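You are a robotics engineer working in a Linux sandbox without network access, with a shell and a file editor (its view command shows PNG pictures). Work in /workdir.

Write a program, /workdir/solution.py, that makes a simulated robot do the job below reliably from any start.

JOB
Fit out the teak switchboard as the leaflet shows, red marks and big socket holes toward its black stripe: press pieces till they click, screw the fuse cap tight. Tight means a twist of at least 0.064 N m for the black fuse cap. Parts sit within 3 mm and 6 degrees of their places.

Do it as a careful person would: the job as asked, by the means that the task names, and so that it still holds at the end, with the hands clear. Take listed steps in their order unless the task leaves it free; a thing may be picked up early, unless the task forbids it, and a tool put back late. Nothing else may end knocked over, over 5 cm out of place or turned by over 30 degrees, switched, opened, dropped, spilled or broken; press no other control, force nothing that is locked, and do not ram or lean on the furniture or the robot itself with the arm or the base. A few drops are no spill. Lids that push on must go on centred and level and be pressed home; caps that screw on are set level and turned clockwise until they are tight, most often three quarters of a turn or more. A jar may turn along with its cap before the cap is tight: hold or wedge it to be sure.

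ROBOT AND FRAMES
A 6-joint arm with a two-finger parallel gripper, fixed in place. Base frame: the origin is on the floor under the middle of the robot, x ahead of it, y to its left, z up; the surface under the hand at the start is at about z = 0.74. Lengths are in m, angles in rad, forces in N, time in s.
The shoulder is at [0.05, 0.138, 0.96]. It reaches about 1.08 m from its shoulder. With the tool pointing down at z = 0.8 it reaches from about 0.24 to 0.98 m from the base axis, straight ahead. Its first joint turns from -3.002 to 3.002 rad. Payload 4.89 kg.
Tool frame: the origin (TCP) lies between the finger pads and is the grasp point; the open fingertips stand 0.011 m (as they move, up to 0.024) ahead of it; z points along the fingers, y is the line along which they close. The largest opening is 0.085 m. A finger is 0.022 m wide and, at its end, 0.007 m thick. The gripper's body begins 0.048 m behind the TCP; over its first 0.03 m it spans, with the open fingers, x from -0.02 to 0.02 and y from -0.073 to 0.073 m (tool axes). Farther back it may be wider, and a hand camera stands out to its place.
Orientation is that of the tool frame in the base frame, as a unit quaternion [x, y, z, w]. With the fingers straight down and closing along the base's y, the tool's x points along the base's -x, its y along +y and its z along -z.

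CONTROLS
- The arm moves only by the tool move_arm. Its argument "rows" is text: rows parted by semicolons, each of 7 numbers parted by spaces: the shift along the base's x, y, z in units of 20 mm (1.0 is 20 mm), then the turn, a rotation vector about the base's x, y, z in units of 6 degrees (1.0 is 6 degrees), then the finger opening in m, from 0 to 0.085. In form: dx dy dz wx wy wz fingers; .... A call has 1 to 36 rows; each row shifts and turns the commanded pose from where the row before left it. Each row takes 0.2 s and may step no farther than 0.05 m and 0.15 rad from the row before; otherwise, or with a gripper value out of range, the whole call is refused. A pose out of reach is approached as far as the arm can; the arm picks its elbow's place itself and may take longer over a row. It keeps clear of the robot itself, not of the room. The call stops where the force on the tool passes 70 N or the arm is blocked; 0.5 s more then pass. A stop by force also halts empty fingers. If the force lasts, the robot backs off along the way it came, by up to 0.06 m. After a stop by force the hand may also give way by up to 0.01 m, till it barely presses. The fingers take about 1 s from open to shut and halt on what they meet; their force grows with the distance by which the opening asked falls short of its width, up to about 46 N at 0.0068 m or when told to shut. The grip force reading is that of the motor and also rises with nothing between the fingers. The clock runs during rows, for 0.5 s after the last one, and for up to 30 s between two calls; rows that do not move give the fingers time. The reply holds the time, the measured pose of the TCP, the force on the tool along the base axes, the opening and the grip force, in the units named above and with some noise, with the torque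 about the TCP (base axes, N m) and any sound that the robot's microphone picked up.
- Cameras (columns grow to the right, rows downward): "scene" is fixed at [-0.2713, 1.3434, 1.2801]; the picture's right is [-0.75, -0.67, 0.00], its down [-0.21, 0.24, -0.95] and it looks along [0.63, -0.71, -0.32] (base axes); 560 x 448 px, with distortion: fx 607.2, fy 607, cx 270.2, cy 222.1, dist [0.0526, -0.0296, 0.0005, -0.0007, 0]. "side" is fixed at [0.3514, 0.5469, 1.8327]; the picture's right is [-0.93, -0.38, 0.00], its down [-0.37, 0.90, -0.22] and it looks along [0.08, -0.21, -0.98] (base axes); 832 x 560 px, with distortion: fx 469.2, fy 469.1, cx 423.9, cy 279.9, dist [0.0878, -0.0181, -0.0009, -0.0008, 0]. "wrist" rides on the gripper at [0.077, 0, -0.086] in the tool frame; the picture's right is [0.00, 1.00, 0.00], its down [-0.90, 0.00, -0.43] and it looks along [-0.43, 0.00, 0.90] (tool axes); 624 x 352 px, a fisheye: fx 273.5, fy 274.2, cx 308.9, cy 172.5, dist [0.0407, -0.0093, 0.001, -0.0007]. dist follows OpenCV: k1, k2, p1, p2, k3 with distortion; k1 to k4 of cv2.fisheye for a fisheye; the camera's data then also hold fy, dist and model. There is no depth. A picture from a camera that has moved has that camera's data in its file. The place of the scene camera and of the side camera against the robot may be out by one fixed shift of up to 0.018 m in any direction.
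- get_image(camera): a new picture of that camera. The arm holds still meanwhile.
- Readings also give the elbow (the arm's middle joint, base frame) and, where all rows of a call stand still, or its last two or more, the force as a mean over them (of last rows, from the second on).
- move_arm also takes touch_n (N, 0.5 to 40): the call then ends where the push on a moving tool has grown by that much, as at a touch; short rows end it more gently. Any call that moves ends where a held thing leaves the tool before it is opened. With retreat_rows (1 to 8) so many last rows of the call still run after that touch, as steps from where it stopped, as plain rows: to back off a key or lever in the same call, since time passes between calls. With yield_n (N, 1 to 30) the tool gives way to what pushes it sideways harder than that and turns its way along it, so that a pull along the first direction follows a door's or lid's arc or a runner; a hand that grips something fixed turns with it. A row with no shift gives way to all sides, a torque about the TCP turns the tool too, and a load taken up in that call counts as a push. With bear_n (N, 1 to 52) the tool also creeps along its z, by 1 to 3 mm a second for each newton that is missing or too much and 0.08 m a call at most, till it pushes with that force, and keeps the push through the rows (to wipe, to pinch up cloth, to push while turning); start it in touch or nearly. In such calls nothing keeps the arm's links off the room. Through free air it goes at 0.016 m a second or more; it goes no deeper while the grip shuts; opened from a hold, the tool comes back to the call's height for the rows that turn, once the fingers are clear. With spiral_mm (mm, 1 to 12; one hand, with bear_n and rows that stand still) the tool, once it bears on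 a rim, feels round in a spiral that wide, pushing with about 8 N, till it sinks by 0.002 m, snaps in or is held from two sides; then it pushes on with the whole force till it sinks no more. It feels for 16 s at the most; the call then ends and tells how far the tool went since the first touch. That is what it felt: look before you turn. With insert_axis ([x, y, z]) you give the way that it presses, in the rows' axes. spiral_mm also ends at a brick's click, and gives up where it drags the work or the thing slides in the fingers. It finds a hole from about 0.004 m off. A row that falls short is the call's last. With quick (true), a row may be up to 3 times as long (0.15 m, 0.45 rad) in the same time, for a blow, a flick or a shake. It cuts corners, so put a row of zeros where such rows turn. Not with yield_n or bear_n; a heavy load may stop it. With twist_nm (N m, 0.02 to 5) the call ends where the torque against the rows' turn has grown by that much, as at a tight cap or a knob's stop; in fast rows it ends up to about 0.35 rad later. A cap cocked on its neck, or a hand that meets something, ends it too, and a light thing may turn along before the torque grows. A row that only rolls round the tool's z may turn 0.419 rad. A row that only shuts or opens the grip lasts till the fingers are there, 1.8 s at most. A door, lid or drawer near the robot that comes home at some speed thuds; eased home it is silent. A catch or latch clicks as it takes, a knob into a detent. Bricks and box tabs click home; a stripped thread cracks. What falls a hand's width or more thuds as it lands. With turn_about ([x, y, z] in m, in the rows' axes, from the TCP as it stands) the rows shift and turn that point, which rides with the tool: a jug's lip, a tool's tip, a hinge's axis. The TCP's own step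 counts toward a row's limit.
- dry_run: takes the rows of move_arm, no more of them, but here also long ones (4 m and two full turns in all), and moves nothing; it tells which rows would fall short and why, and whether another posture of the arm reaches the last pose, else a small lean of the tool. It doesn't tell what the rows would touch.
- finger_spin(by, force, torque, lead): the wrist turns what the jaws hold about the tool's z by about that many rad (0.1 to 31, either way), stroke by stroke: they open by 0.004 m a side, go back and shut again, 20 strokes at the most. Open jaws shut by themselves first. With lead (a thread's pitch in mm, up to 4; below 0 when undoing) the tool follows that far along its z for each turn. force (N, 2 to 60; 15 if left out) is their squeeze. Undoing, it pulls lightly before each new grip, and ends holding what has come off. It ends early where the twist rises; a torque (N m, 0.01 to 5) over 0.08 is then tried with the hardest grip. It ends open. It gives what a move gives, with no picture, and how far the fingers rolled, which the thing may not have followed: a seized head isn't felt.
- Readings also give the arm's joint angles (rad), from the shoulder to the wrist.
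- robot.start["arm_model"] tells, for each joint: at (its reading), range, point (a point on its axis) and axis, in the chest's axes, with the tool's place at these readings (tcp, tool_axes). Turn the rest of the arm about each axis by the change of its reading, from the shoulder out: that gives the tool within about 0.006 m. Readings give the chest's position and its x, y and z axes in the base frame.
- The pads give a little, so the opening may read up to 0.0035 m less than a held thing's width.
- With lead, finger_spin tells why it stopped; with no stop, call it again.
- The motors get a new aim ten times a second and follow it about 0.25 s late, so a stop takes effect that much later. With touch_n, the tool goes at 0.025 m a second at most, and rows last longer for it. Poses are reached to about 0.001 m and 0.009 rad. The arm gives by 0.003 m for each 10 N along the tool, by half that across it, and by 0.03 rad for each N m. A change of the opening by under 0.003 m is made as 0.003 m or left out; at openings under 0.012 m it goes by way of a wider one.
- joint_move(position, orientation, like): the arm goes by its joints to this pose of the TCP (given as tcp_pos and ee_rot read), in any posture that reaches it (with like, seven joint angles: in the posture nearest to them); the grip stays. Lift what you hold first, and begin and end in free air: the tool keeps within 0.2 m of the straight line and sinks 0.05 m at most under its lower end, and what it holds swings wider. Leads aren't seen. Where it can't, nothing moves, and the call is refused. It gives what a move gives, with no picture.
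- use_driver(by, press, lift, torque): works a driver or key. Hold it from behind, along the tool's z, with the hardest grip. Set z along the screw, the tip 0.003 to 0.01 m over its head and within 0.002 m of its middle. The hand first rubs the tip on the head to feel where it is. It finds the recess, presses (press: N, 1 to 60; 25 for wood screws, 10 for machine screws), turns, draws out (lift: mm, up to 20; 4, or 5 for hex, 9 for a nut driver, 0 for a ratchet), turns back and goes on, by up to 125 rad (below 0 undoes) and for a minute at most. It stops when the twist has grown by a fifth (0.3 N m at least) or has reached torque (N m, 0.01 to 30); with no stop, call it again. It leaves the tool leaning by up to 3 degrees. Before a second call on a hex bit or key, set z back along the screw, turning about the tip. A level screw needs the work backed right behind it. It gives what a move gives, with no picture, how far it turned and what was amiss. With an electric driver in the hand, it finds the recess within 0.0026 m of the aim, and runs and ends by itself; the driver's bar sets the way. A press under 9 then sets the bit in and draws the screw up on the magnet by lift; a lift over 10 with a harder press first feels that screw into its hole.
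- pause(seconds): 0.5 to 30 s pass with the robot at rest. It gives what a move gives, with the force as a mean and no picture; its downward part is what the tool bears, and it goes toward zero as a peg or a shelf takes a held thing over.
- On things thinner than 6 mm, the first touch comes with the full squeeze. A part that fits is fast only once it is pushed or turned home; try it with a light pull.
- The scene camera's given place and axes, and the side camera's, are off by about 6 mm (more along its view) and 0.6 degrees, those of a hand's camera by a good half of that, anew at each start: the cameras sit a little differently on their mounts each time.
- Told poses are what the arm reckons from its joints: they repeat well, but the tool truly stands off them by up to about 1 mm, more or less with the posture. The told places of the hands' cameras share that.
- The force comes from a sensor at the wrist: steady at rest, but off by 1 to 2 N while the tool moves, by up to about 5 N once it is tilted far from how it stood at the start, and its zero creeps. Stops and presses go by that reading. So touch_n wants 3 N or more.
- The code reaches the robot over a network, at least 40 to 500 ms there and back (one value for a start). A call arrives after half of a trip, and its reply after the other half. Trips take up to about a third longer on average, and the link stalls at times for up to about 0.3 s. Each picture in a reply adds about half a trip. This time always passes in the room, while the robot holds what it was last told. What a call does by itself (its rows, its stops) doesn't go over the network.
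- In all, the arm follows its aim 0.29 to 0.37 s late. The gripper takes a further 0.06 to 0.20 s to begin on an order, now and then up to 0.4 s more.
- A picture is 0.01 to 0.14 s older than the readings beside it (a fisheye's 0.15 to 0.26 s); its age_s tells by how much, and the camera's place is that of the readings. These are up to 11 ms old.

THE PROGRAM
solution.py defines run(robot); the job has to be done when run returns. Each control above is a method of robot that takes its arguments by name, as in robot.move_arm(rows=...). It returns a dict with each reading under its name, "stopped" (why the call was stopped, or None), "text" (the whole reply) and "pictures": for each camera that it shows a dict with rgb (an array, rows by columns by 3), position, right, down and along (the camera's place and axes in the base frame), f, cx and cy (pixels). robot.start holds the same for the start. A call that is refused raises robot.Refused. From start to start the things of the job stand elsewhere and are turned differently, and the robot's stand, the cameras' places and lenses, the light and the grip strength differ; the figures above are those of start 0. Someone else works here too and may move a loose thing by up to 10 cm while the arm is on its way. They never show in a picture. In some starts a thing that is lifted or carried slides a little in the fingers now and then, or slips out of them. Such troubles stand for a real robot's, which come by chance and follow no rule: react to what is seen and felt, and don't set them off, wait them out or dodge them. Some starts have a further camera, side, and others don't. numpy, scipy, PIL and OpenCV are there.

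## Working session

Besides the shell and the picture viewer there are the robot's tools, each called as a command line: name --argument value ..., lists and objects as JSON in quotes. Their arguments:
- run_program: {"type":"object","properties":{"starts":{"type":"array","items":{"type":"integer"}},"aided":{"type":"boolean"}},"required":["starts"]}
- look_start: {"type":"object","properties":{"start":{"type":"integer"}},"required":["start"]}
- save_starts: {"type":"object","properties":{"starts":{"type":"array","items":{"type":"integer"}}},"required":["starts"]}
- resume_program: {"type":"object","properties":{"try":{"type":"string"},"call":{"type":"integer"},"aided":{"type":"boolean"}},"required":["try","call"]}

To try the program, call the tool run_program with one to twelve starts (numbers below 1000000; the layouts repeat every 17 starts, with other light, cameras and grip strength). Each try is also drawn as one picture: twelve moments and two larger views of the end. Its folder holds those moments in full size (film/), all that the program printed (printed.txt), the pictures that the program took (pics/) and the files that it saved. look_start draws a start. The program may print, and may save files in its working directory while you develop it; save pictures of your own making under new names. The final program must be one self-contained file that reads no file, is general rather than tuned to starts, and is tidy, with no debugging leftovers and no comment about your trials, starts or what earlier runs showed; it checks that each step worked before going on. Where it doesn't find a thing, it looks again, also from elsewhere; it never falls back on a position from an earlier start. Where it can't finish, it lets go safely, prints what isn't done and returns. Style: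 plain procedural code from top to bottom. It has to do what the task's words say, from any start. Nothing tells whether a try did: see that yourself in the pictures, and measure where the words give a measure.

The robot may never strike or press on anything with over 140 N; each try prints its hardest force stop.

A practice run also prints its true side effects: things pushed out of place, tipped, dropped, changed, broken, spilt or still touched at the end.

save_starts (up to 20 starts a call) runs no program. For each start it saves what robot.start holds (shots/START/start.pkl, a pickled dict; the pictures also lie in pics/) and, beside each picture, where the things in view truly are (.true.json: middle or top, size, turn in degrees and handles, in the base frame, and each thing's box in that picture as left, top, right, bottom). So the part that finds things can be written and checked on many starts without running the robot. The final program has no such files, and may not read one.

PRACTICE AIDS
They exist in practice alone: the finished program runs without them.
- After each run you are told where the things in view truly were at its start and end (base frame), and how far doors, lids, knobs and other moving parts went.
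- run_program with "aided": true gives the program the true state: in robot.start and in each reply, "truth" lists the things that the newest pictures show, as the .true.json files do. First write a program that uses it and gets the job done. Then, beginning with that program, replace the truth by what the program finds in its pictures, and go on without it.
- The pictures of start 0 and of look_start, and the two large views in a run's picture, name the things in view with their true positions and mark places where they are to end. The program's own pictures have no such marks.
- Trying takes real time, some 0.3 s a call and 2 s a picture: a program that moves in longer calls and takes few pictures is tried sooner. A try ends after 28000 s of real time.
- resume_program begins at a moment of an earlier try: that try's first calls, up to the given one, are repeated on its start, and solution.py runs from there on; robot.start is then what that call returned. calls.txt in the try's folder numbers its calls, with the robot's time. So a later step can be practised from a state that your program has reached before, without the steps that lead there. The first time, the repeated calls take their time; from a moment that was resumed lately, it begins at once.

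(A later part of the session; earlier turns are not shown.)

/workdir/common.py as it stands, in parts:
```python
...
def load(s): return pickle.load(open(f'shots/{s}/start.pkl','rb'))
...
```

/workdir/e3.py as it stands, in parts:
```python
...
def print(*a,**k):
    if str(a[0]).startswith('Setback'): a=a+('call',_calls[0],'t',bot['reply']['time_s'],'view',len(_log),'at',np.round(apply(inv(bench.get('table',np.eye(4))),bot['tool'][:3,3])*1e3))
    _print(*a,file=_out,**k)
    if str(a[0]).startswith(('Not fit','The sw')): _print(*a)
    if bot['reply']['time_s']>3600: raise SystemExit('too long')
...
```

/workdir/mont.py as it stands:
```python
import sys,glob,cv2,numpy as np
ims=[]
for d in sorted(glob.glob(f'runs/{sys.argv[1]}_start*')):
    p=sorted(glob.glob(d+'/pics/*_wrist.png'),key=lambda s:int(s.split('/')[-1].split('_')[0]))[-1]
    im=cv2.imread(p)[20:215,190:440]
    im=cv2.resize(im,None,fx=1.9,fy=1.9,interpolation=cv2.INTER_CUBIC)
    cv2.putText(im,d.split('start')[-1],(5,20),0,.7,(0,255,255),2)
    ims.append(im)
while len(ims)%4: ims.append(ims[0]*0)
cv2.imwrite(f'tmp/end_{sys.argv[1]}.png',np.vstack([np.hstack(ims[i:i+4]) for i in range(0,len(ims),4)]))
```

```bash
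cd /workdir && sed -n 1081,1612p solution.py
```

```text
def search_round(point, kind):
    """Look round a point for a part that has moved, and note what lies there; returns the views."""
    x, y, _ = apply(inv(bench["table"]), point)
    views = [look_over(x - 0.04, y - 0.03), look_over(x + 0.04, y + 0.08)]
    if kind == "frame":
        bench["things"] += filter(None, [recognise(views, point, ["frame"], 0.12, bench["things"])])
    if kind in ROUND:
        find_kind(views, "batten", 2, point, 0.17)
    if kind == "fuse":
        find_kind(views, "fuse", 1, point, 0.17)
    refresh(views, point, 0.25)
    return views


def visits(part):
    """How often a part has lately been inspected where it lies."""
    return sum(norm(point - middle(part)) < 0.015 for point in bench["visits"])


def inspect(part):
    """Look at a part closely from two sides; returns it as now known, or None if it is gone."""
    point, face = middle(part), part["pose"][:3, 2]
    bearing = (heading(-face) if abs(face[2]) < 0.7 else heading(point)) + (0, 30, -30)[visits(part) % 3]
    bench["visits"].append(point)
    distance = 0.23 if part["kind"] == "frame" else 0.18
    views = [look_at(point, distance, bearing, 40)]
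    views.append(look_at(point, distance, bearing + np.copysign(50, posture(bot["tool"])[2]), 20))
    found = study(views, part)
    if found:
        refresh(views, point, 0.16)
    else:
        search_round(point, part["kind"])
    return found


def lies_in_seat(views, kind, seat):
    place, support = refine(views, SHAPES[kind], raised(seat, 2 * MM), (0.5, 0.5, 3, 1, 1, 1),
                            things=things_near(seat[:3, 3]))
    return support > 0.6 and match(views, SHAPES[kind], [place], MM, MM)[1] > 0.45


def board_picture():
    """A level grid just over the board, and its tones as seen from straight above."""
    board = bench["board"]
    view = look_at(apply(board, (0, 0.07, 0)), 0.29, heading(board[:3, 1]), 13)
    grid = apply(board, level_grid((0, 0.007, 0.015), 79, CELL / 2)[:, 13:-13])
    return grid, sample(view["tones"], project(view, grid))


def largest_patch(grid, mask):
    """A level pose on the largest patch of a mask, with its y across the patch; or None."""
    pitch = norm(grid[0, 1] - grid[0, 0])
    mask = cv2.morphologyEx(np.uint8(mask), cv2.MORPH_OPEN, np.ones((3, 3)))
    count, labels = cv2.connectedComponents(cv2.dilate(mask, np.ones((int(0.012 / pitch),) * 2)))
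    patch = max((grid[(labels == label) & (mask > 0)] for label in range(count)), key=len)
    if len(patch) * pitch ** 2 < 0.009 ** 2:
        return None
    centre, (length, width), angle = cv2.minAreaRect(np.float32(patch[:, :2]))
    return pose((*centre, patch[0, 2]), "Z", angle + 90 * (width > length))


def stray_on_board():
    """Where the board looks otherwise than after the last finished step, or None."""
    grid, tones = board_picture()
    return largest_patch(grid, norm((tones - bench["picture"]) * (0.3, 0.5, 1), axis=-1) > 0.45)


def stray_on_table(views, point):
    """Where something unrecognised lies on the table near a point, or None."""
    grid, evidence = colour_map(views, ["pale", "dark"], 0.016, point, 0.13)
    return largest_patch(grid, evidence > 0.4)


# ---------------------------------------------------------------- handling

def grasps_at(point, axes, width, depth, leans, aside=0):
    """Grasps that close along the y of the axes and lean about it, the fingertips so deep past
    a point and so far aside (all in millimetres). Each is the tool's pose on the part and the
    width held."""
    back = (aside * MM, 0, fingertip(width * MM) - depth * MM)
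    return [(pose(np.multiply(point, MM)) @ axes @ turn("Y", lean) @ pose(back, "ZY", (flip, 180)),
             round(width * MM, 4)) for lean in leans for flip in (180, 0)]


def corner_drop(lean):
    """How many millimetres lower than its middle the corner of a leaning fingertip is."""
    return 11 * abs(np.sin(np.radians(lean)))


def frame_grasps(place):
    """Grasps across a frame and, to shift it, by those of its rails that lie highest."""
    grasps = []
    across = itertools.product((0, 10, -10, 20, -20, 30, -30), (30, -30, 0, 60, -60), (1.4, 3))
    for lean, x, tip in sorted(across, key=lambda option: abs(option[0]) + 20 * option[2]):
        grasps += grasps_at((x, 0, tip + corner_drop(lean)), pose(), 81.8, 0, [lean])
    # Best is a grasp a little toward the camera's side, so that the frame's end shows.
    grasps.sort(key=lambda grasp: 300 * abs(grasp[0][0, 3] * grasp[0][0, 0] - 0.03) - tilt(grasp[0]))
    rails = [(x, side * 32.15, 0) for x in (0, 45, -45, 80, -80) for side in (-1, 1)]
    rails += [(side * 108.85, 0, 90) for side in (-1, 1)]
    heights = [place[2, :2] @ (x, y) for x, y, _ in rails]
    for lean in (0, 25, -25, 40, -40, 52, -52):
        for (x, y, angle), height in zip(rails, heights):
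            if height > max(heights) - 4:
                grasps += grasps_at((x, y, 1.4 + corner_drop(lean)), turn("Z", angle), 17, 0, [lean])
    return grasps


def grasps_for(part):
    """The ways to hold a part, best first."""
    kind = part["kind"]
    # A module whose face has not been seen may be as tall as the fuse holder.
    centre, half = (values / MM for values in extent("holder" if kind in UNREAD else kind))
    if kind == "frame":
        return frame_grasps(part["pose"])
    if kind in ROUND:
        point = (0, 0, {"knob": 9, "cap": 13, "fuse": 27}[kind])
        # Each hold is a lean from the part's axis, a depth and a step aside.
        holds = [(0, 4, 0), (20, 4, 6), (40, 4, 7), (40, 4, -7), (40, 2, 0), (44, 1.4, 9.5),
                 (90, min(4, half[0] - 1.7), 0), (143, -1, 0), (180, 4, 0)]
        return [grasp for lean, depth, aside in holds for angle in range(0, 360, 30)
                for grasp in grasps_at(point, turn("Z", angle), 2 * half[0], depth, [lean], aside)]
    leans = [0, 33, -33, 40, -40, 27, -27, 18, -18, 83, -83, 60, -60, 110, -110, 130, -130, 180]
    return (grasps_at((0, 0, 6), pose(), 2 * half[1], 3.5, leans)
            + grasps_at((0, 0, 6), turn("Z", 90), 2 * half[0], 3.5, leans)
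            + grasps_at((0, 0, -14), pose(), 38, 3, [97, -97, 120, -120, 140, -140])
            + [grasp for aside in (0, 14, -14)
               for grasp in grasps_at(centre, turn("X", 90), 2 * half[2], 3, range(0, 360, 15), aside)])


def opening_for(place, grasp, things):
    """The opening with which the hand can reach, grip and lift a part at a place, or None."""
    tool, width = place @ grasp[0], grasp[1]
    if tilt(tool) < 118 or (tool @ bot["mount"])[2, 3] < bench["table"][2, 3] + 0.045:
        return None
    if any(clearance(raised(tool, lift), width, things) < MM for lift in (0, 0.02, 0.04, 0.06)):
        return None
    way = [tool @ shift(z=-back) for back in (0, 0.015, 0.03, APPROACH)]
    way += [raised(way[-1], lift) for lift in (0.02, 0.04)]
    for slack in (0.016, 0.008):
        opening = min(round(width + slack, 3), 0.085)
        if all(clearance(step, opening, things) > 1.5 * MM for step in way):
            return opening
    return None


def loose_opening(width):
    return min(round(width + 0.011, 3), 0.085)


def seating(part, grasp, seats, limit):
    """The seat to which a grasp can bring a part, and how near; None if not within the limit."""
    things, roll = all_but(part), posture(part["pose"] @ grasp[0])[2]
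    for seat in sorted(seats, key=lambda seat: abs(posture(seat @ grasp[0])[2] - roll / 2)):
        if tilt(seat @ grasp[0]) > 135 and reachable(raised(seat @ grasp[0], 0.09)):
            for height in np.arange(2 * MM, limit + MM / 2, MM):
                if all(clearance(raised(seat, height) @ grasp[0], opening, things) > MM
                       for opening in (grasp[1], loose_opening(grasp[1]))):
                    return seat, height
    return None


def free_spots(point, things):
    """A few open spots of the table, the nearest to a point first."""
    grid = work_area(0)[::5, ::5].reshape(-1, 3)
    room = np.min([margin_on_table(grid)] + [distance_to(hull(thing), thing["pose"], grid)
                                             for thing in things], axis=0)
    x, y, _ = apply(inv(bench["table"]), grid).T
    usable = (room > 0.045) & (x > -0.15) & (y < 0.15) & (np.abs(norm(grid[:, :2], axis=1) - 0.62) < 0.2)
    cost = norm(grid - point, axis=1) - 6 * np.minimum(room, 0.08)
    spots = []
    for spot in grid[usable][np.argsort(cost[usable])]:
        if all(norm(spot - other) > 0.07 for other in spots):
            spots.append(spot)
    if not spots:
        raise RuntimeError("there is no room on the table")
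    return spots[:6]


def stages_for(part, things):
    """Places where a part could be set down, the nearest and least turned first."""
    if part["kind"] == "frame" and "rack" in bench:
        yield from (bench["rack"] @ turn("Z", flip) for flip in (0, 180))
    outside = skin(hull(part))
    rests = [rest @ turn("Z", flip) for rest, _ in RESTS[family_of(part["kind"])]
             for flip in ((0, 180) if tilt(rest) > 45 else (0,))]
    for spot in free_spots(part["pose"][:3, 3], things):
        places = [pose(spot, "Z", angle) @ rest for angle in range(0, 360, 30) for rest in rests]
        for place in sorted(places, key=lambda place: norm(rotation_between(part["pose"], place))):
            points = apply(place, outside)
            x, _, z = apply(inv(bench["table"]), points).T
            if (z.min() < MM and x.min() > -0.2 and not 1 < tilt(place) < 45
                    and margin_on_table(points).min() > 0.015 and gap_to(things, points) > 0.015):
                yield place


def plan(part, seats, limit):
    """A grasp on a part, and the seat it can go to with that grasp. Failing that, a place
    on the table from which it can be taken better. Returns grasp, place and release height."""
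    things, grasps = all_but(part), grasps_for(part)
    picks = []
    for grasp in grasps:
        if opening_for(part["pose"], grasp, things):
            picks.append(grasp)
            end = seating(part, grasp, seats, limit)
            if end and part["kind"] not in UNREAD:
                return grasp, *end
    ends = [grasp for grasp in grasps if picks and seating(part, grasp, seats, limit)]
    best, most = None, 0
    for stage in stages_for(part, things) if ends else ():
        grasp = next((grasp for grasp in picks if opening_for(stage, grasp, things)), None)
        if grasp and any(opening_for(stage, end, things) for end in ends):
            return grasp, stage, None
        choice = sum(bool(opening_for(stage, other, things)) for other in grasps) if grasp else 0
        if choice > most:
            best, most = (grasp, stage, None), choice
    return best


def pick(part, grasp):
    """Take a last look at a part from between the open fingers, grip it and lift it."""
    bot["grip"] = opening_for(part["pose"], grasp, all_but(part))
    tool = part["pose"] @ grasp[0]
    travel(tool @ shift(z=-APPROACH))
    bot["blocked"].append(tool)  # Should this grasp fail, another one is to be tried.
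    view = take_view()
    place, support = refine([view], SHAPES[part["kind"]], part["pose"], (2, 2, 0.02, 0.02, 0.02, 3),
                            view["tool"] @ bot["mount"], things=others(part))
    if support < 0.33 or apart(place, part["pose"]) > 2.5 * MM:
        raise RuntimeError(f"the {part['kind']} is no longer where it was")
    stopped = slide(tool, touch_n=8)
    if stopped and apart(bot["tool"], tool) > 2 * MM:
        back_off(-APPROACH * tool[:3, 2])
        raise RuntimeError(f"the fingers met something on the way to the {part['kind']}")
    opening = bot["grip"]
    set_grip(grasp[1] - 0.012)
    leeway = (8 if part["kind"] in UNREAD else 4) * MM
    if not -leeway < bot["reply"]["width"] - grasp[1] < 2 * MM:
        set_grip(opening)
        back_off(-APPROACH * tool[:3, 2])
        raise RuntimeError(f"the fingers missed the {part['kind']}")
    bot["blocked"].pop()
    bench["things"] = all_but(part)
    bot["held"] = {**part, "grasp": grasp[0], "width": grasp[1]}
    back_off((0, 0, 0.04))


def check_grasp():
    """See how the held part sits in the fingers, and allow for any slide."""
    held, view = bot["held"], take_view()
    expected = view["tool"] @ inv(held["grasp"])
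    shape, camera = SHAPES[held["kind"]], view["tool"] @ bot["mount"]
    place, support = refine([view], shape, expected, (0.5, 2, 0.02, 0.02, 0.02, 0.02), camera)
    change = inv(view["tool"]) @ place @ held["grasp"]
    change[1, 3] = 0
    if support > 0.45:
        held["grasp"] = held["grasp"] @ inv(change)


def let_go(place):
    """Open the fingers round the held part, note where it is left and draw the hand away."""
    held, bot["held"] = bot["held"], None
    set_grip(loose_opening(held["width"]))
    part = {"kind": held["kind"], "pose": place}
    bench["things"].append(part)
    back_off((0, 0, 0.035))
    return part


def put_down(place):
    tool = place @ bot["held"]["grasp"]
    travel(raised(tool, 0.02))
    slide(raised(tool, -3 * MM), step=2 * MM, touch_n=4)
    return let_go(place)


def move_stray(patch, kind):
    """Pinch a part that lies anyhow at a patch and set it down on the open table; returns where."""
    table, options = bench["table"][2, 3], []
    for angle, lean in itertools.product((0, 180, 90, 270), (0, 25, -25)):
        tool = pose((*patch[:2, 3], table), "ZY", (heading(patch[:3, 0]) + angle, 180 + lean))
        tool, height = tool @ shift(z=-fingertip(0.02)), 0.12
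        while all(clearance(raised(tool, height - 2 * MM), opening, bench["things"]) > MM
                  for opening in (0.085, 0.065, 0.05, 0.035, 0.02)):
            height -= 2 * MM
        options.append((height + abs(lean) * 0.2 * MM + angle % 180 * 0.03 * MM, raised(tool, height)))
    tool = min(options, key=lambda option: option[0])[1]
    bot["grip"] = 0.085
    travel(raised(tool, APPROACH))
    if slide(tool, touch_n=5):
        bot["blocked"].append(tool)
        back_off((0, 0, 0.01))
    set_grip(0.0)
    if bot["reply"]["width"] < 4 * MM:
        raise RuntimeError(f"the fingers missed the stray {kind}")
    bot["held"] = {"kind": kind, "grasp": inv(patch) @ tool, "width": 0.085}
    back_off((0, 0, APPROACH))
    spot = free_spots(patch[:3, 3], bench["things"])[0]
    tools = [pose(spot + (0, 0, fingertip(0.02) + 2 * MM), "ZY", (heading(-tool[:3, 0]) + angle, 180))
             for angle in (0, 45, -45, 90, -90)]
    tool = max(tools, key=lambda tool: clearance(raised(tool, 0.02), 0.085, bench["things"]))
    travel(raised(tool, 0.07))
    slide(tool, step=3 * MM, touch_n=4)
    bench["things"] = all_but(let_go(pose(spot)))
    return spot


def drag_clear(part):
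    """With a fingertip on its top, draw a part that cannot be gripped to where it can."""
    things, points = all_but(part), apply(part["pose"], skin(hull(part)))
    gap, grasps = min(gap_to(things, points) - MM, 3 * MM), grasps_for(part)
    ways = [apply(turn("Z", angle), (length, 0, 0))
            for length in (0.02, 0.04, 0.07) for angle in range(0, 360, 30)]
    ways = [way for way in ways if margin_on_table(points + way).min() > 0.03
            and all(gap_to(things, points + share * way) > gap for share in (0.25, 0.5, 0.75, 1))]
    if not ways:
        return
    way = max(ways, key=lambda way: sum(bool(opening_for(shift(*way) @ part["pose"], grasp, things))
                                        for grasp in grasps))
    crest = points[points[:, 2] > points[:, 2].max() - 2 * MM]
    top = crest[norm(crest - middle(part), axis=1).argmin()]
    for lean, bearing, roll in itertools.product((0, 20, 35), range(0, 360, 30), (90, -90)):
        tool = pose(top, "ZYZ", (bearing, 180 - lean, roll)) @ shift(z=-fingertip(0))
        if all(clearance(shift(*(share * way)) @ raised(tool, lift), 0.0, things) > 2 * MM
               for share in (0, 0.5, 1) for lift in (0, 0.03, 0.06)):
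            bot["grip"] = 0.0
            travel(raised(tool, 0.03))
            slide(raised(tool, -3 * MM), step=2 * MM, touch_n=4)
            slide(shift(*way) @ bot["aim"], step=4 * MM, bear_n=4, insert_axis=[0, 0, -1])
            back_off((0, 0, 0.035))
            part["pose"] = shift(*way) @ part["pose"]
            return


def fetch(kind, seats, limit):
    """Get a part of a kind into the hand, held so that it can go to one of the seats.
    Returns that seat, and how near to it the fingers can bring the part."""
    bench["visits"], surveys = [], bench["surveys"]
    for _ in range(24):
        loose = [part for part in things_like(kind, family_of(kind))
                 if not part.get("seated") and visits(part) < 3]
        if not loose and bench["surveys"] > surveys:
            break
        if not loose:
            survey()
            continue
        part = min(loose, key=lambda part: (visits(part), part["kind"] != kind,
                                            apart(part["pose"], bot["tool"])))
        again = visits(part)
        part = inspect(part)
        if not part or part["kind"] not in ((kind, family_of(kind)) if again else (kind,)):
            continue
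        step = plan(part, seats, limit)
        if not step and again and (kind != "fuse" or tilt(part["pose"]) > 45):
            drag_clear(part)
        if step:
            grasp, place, height = step
            pick(part, grasp)
            if kind == "frame" and height and tilt(part["pose"]) < 2:
                bench.setdefault("rack", part["pose"])
            if height:
                return place, height
            put_down(place)
    raise RuntimeError(f"no {kind} is to be had")


# ---------------------------------------------------------------- the job

def list_steps():
    """The leaflet's steps in their order: the kind of part and its seat on the board.
    The frame by the stripe goes on after the other one."""
    order = ("socket", "rocker", "regulator", "blank", "bell", "holder", "lamp")
    steps = [(kind, shift(x * MM, y * MM)) for wanted in order
             for kind, x, y, _ in list_wells() if kind == wanted]
    wells = dict(steps)
    steps += [("frame", shift(y=y * MM)) for y in sorted(ROWS)]
    return steps + [("knob", raised(wells["regulator"], 13.2 * MM)), ("fuse", wells["holder"]),
                    ("cap", raised(wells["holder"], 13 * MM))]


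def lower_onto(seat, height):
    """Lower the held part past the rim of its seat toward a height, feeling for the way in."""
    kind = bot["held"]["kind"]
    fit = FITS[family_of(kind)]
    travel(raised(seat, fit["rim"] + 0.02) @ bot["held"]["grasp"])
    for _ in range(2):
        check_grasp()
        tool = seat @ bot["held"]["grasp"]
        move(raised(tool, fit["rim"] + 5 * MM))
        slide(raised(tool, height), step=3 * MM, touch_n=fit["push"] / 5 + 3)
        if height_over(tool) > fit["in"]:
            bear_down(10, spiral_mm=5)
        if height_over(tool) < fit["in"] + 2 * MM:
            push_down(raised(tool, height), fit["push"])
        if height_over(tool) < min(fit["in"], 11.5 * MM):
            return
        back_off((0, 0, fit["rim"] + 0.02 - height_over(tool)))
    raise RuntimeError(f"the {kind} does not go in")


def press(seat, fit, force):
    """Press on a part with the fingertips until it clicks; returns how proud it then stands."""
    top = raised(seat, fit["top"])
    tools = [top @ pose((0, 0, fingertip(fit["opening"])), "ZY", (flip, 180)) for flip in (0, 180)]
    roll = posture(bot["tool"])[2]
    tool = min(tools, key=lambda tool: (not reachable(tool), abs(posture(tool)[2] - roll)))
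    bot["grip"] = fit["opening"]
    travel(raised(tool, 0.03))
    slide(raised(tool, -4 * MM), touch_n=6)
    if -2 * MM < height_over(tool) < 0.015:
        push_down(raised(tool, -4 * MM), force)
    proud = height_over(tool)
    back_off((0, 0, 0.03 + tool[2, 3] - bot["aim"][2, 3]))
    return proud


def screw_tight(seat):
    """Turn the cap clockwise until the wrist feels it tight; returns whether it did.
    A cap that binds too soon sits askew, and is turned back."""
    tools = [seat @ pose((0, 0, 0.012 + fingertip(0.02)), "ZY", (angle, 180))
             for angle in range(0, 360, 15)]
    tool = min(tools, key=lambda tool: (not reachable(tool), abs(posture(tool)[2] + 80)))
    bot["grip"], rolled = 0.032, 0.0
    travel(raised(tool, 0.025))
    slide(tool, touch_n=5)
    for _ in range(2):
        reply = take_reply(bot["robot"].finger_spin(by=25, force=15, torque=CAP_TORQUE, lead=1))
        rolled += reply["fingers rolled"]
        if reply["stopped"]:
            break
    tight = "torque asked" in str(reply["stopped"]) and rolled > 2 * np.pi
    if not tight:
        take_reply(bot["robot"].finger_spin(by=-min(rolled + 1, 25), force=30, lead=-1))
    bot["aim"] = bot["tool"].copy()
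    set_grip(0.032)
    back_off((0, 0, 0.035))
    return tight


def make_fast(kind, seat):
    """Press or screw a part home; returns whether it was heard and felt to get there."""
    fit = FITS[family_of(kind)]
    if kind == "cap":
        return screw_tight(seat)
    if kind == "fuse":
        return abs(press(seat, fit, 8)) < 2.5 * MM
    return any(abs(press(seat, fit, force)) < 2 * MM and "snap" in bot["heard"] for force in (58, 68))


def retrieve(seat):
    """Look for the part that has gone astray. Unless it has fallen right into its seat,
    bring it to where it can be taken again."""
    kind, point = bot["lost"]["kind"], bot["lost"]["pose"][:3, 3]
    count = len(things_like(kind, family_of(kind)))
    views = search_round(point, kind)
    if kind != "frame" and len(things_like(kind, family_of(kind))) <= count:
        if not bot["lost"].get("stuck") and lies_in_seat(views, kind, seat):
            bench["things"].append({"kind": kind, "pose": seat})
        else:
            patch = stray_on_board()
            if patch is None:
                patch = stray_on_table(views, point)
            if patch is not None:
                search_round(move_stray(patch, kind), kind)
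    bot["lost"] = None


def fit_part(kind, seat_on_board):
    """Fetch a part, set it into its seat and make it fast there."""
    fit, seat = FITS[family_of(kind)], bench["board"] @ seat_on_board
    if bot["lost"]:
        retrieve(seat)
    part = next((part for part in things_like(kind) if apart(part["pose"], seat) < 4 * MM), None)
    if not part:
        turns = range(0, 360, 360 if kind in ("rocker", "socket") else fit["turn"])
        seat, height = fetch(kind, [seat @ turn("Z", angle) for angle in turns], fit["release"])
        bot["heard"] = ""
        lower_onto(seat, height)
        part = let_go(seat)
    if not part.get("seated") and not make_fast(kind, seat):
        # A part that sticks is to be taken out again, but a cap would pull its holder with it.
        bench["things"], bot["lost"] = all_but(part), {**part, "stuck": kind != "cap"}
        raise RuntimeError(f"the {kind} is not home")
    part["seated"] = True
    bench["picture"] = board_picture()[1]


def empty_hand():
    """Lift the hand, and set down on the table whatever it holds."""
    back_off((0, 0, 0.03))
    if bot["held"]:
        held = {**bot["held"], "pose": bot["tool"] @ inv(bot["held"]["grasp"])}
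        stages = (stage for stage in stages_for(held, bench["things"])
                  if opening_for(stage, (held["grasp"], held["width"]), bench["things"]))
        put_down(next(stages, bot["held"].get("pose", held["pose"])))


def prepare():
    """Find the board and all that lies round it."""
    calibrate(find_board())
    feel_board()
    find_leaflet()
    survey()
    bench["picture"] = board_picture()[1]


def persist(attempts, action, *arguments):
    """Try an action several times, each time with an empty hand; returns whether it worked."""
    bot["blocked"] = []
    for attempt in range(attempts):
        try:
            if attempt:
                empty_hand()
            action(*arguments)
            return True
        except (RuntimeError, bot["robot"].Refused) as setback:
            print(f"Setback: {setback}.")
    return False


def run(robot):
    connect(robot)
    steps = list_steps()
    if persist(3, prepare):
        while steps and persist(7, fit_part, *steps[0]):
            steps.pop(0)
    persist(3, empty_hand)
    if steps:
        print("Not fitted: " + ", ".join(kind for kind, _ in steps) + ".")
    else:
        print("The switchboard is fitted out.")
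```

```bash
cd /workdir && cat > mont2.py <<'E'
import sys,glob,cv2,json,numpy as np
ims=[]
for d in sorted(glob.glob(f'runs/{sys.argv[1]}_start*')):
    ps=sorted(glob.glob(d+'/pics/*_wrist.png'),key=lambda s:int(s.split('/')[-1].split('_')[0]))
    pos=lambda p:np.array(json.load(open(p[:-3]+'json'))['position'])
    last=pos(ps[-1])
    p=[q for q in ps[-25:-1] if np.linalg.norm(pos(q)-last)<.005][-1]
    im=cv2.imread(p)[95:185,325:420]
    im=cv2.resize(im,None,fx=3,fy=3,interpolation=cv2.INTER_CUBIC)
    cv2.putText(im,d.split('start')[-1],(5,20),0,.7,(0,0,255),2)
    ims.append(im)
while len(ims)%5: ims.append(ims[0]*0)
cv2.imwrite(f'tmp/fuse_{sys.argv[1]}.png',np.vstack([np.hstack(ims[i:i+5]) for i in range(0,len(ims),5)]))
E
python mont2.py 024; cmp solution.py runs/024_start300/solution.py && echo same; cat runs/024_*/printed.txt
```

```text
same
The switchboard is fitted out.
Setback: the socket is not home.
The switchboard is fitted out.
The switchboard is fitted out.
The switchboard is fitted out.
Setback: the rocker does not go in.
The switchboard is fitted out.
Setback: the socket is no longer where it was.
The switchboard is fitted out.
The switchboard is fitted out.
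The switchboard is fitted out.
The switchboard is fitted out.
The switchboard is fitted out.
```

View /workdir/tmp/fuse_024.png

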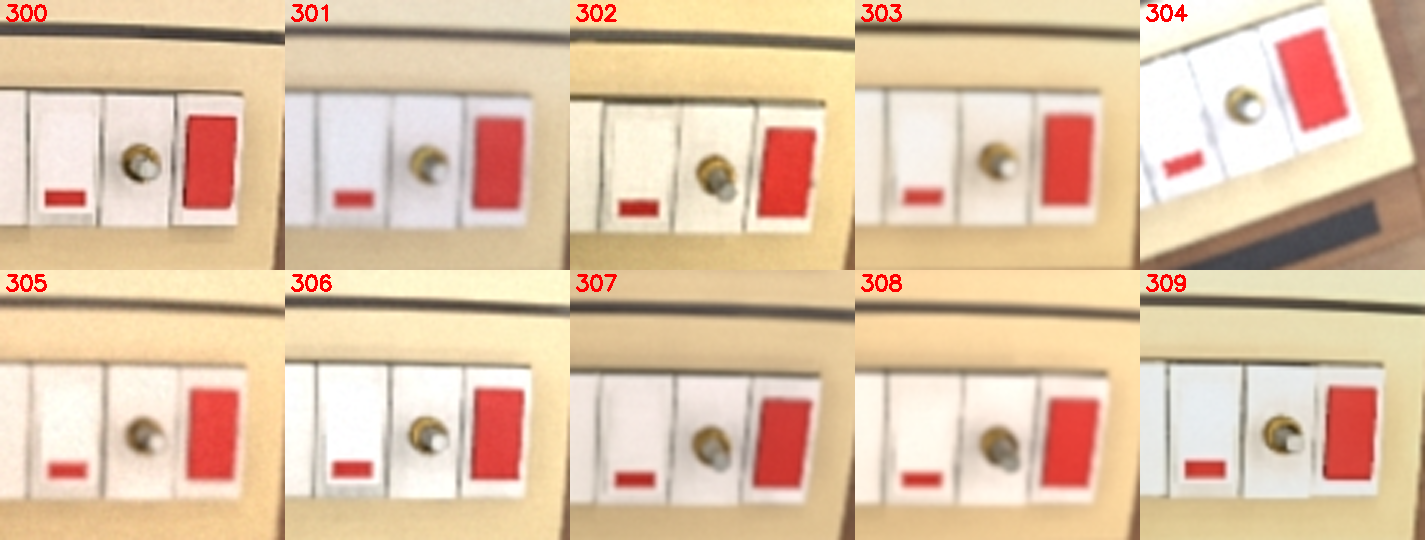

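```bash
cd /workdir && python - <<'E'
import glob,cv2,numpy as np
ps=sorted(glob.glob('runs/024_start301/pics/*_wrist.png'),key=lambda s:int(s.split('/')[-1].split('_')[0]))
print([p.split('/')[-1][:3] for p in ps[20:60]])
ims=[]
for p in ps[24:48]:
    im=cv2.resize(cv2.imread(p),None,fx=.7,fy=.7,interpolation=cv2.INTER_AREA)
    cv2.putText(im,p.split('/')[-1][:3],(5,20),0,.7,(0,255,255),2); ims.append(im)
cv2.imwrite('tmp/s301.png',np.vstack([np.hstack(ims[i:i+4]) for i in range(0,len(ims),4)]))
E
```

```text
['056', '058', '061', '063', '065', '068', '071', '074', '079', '081', '084', '093', '110', '113', '115', '118', '125', '164', '166', '168', '183', '185', '188', '191', '193', '201', '214', '217', '219', '224', '226', '230', '232', '237', '239', '241', '251', '253', '258', '265']
```

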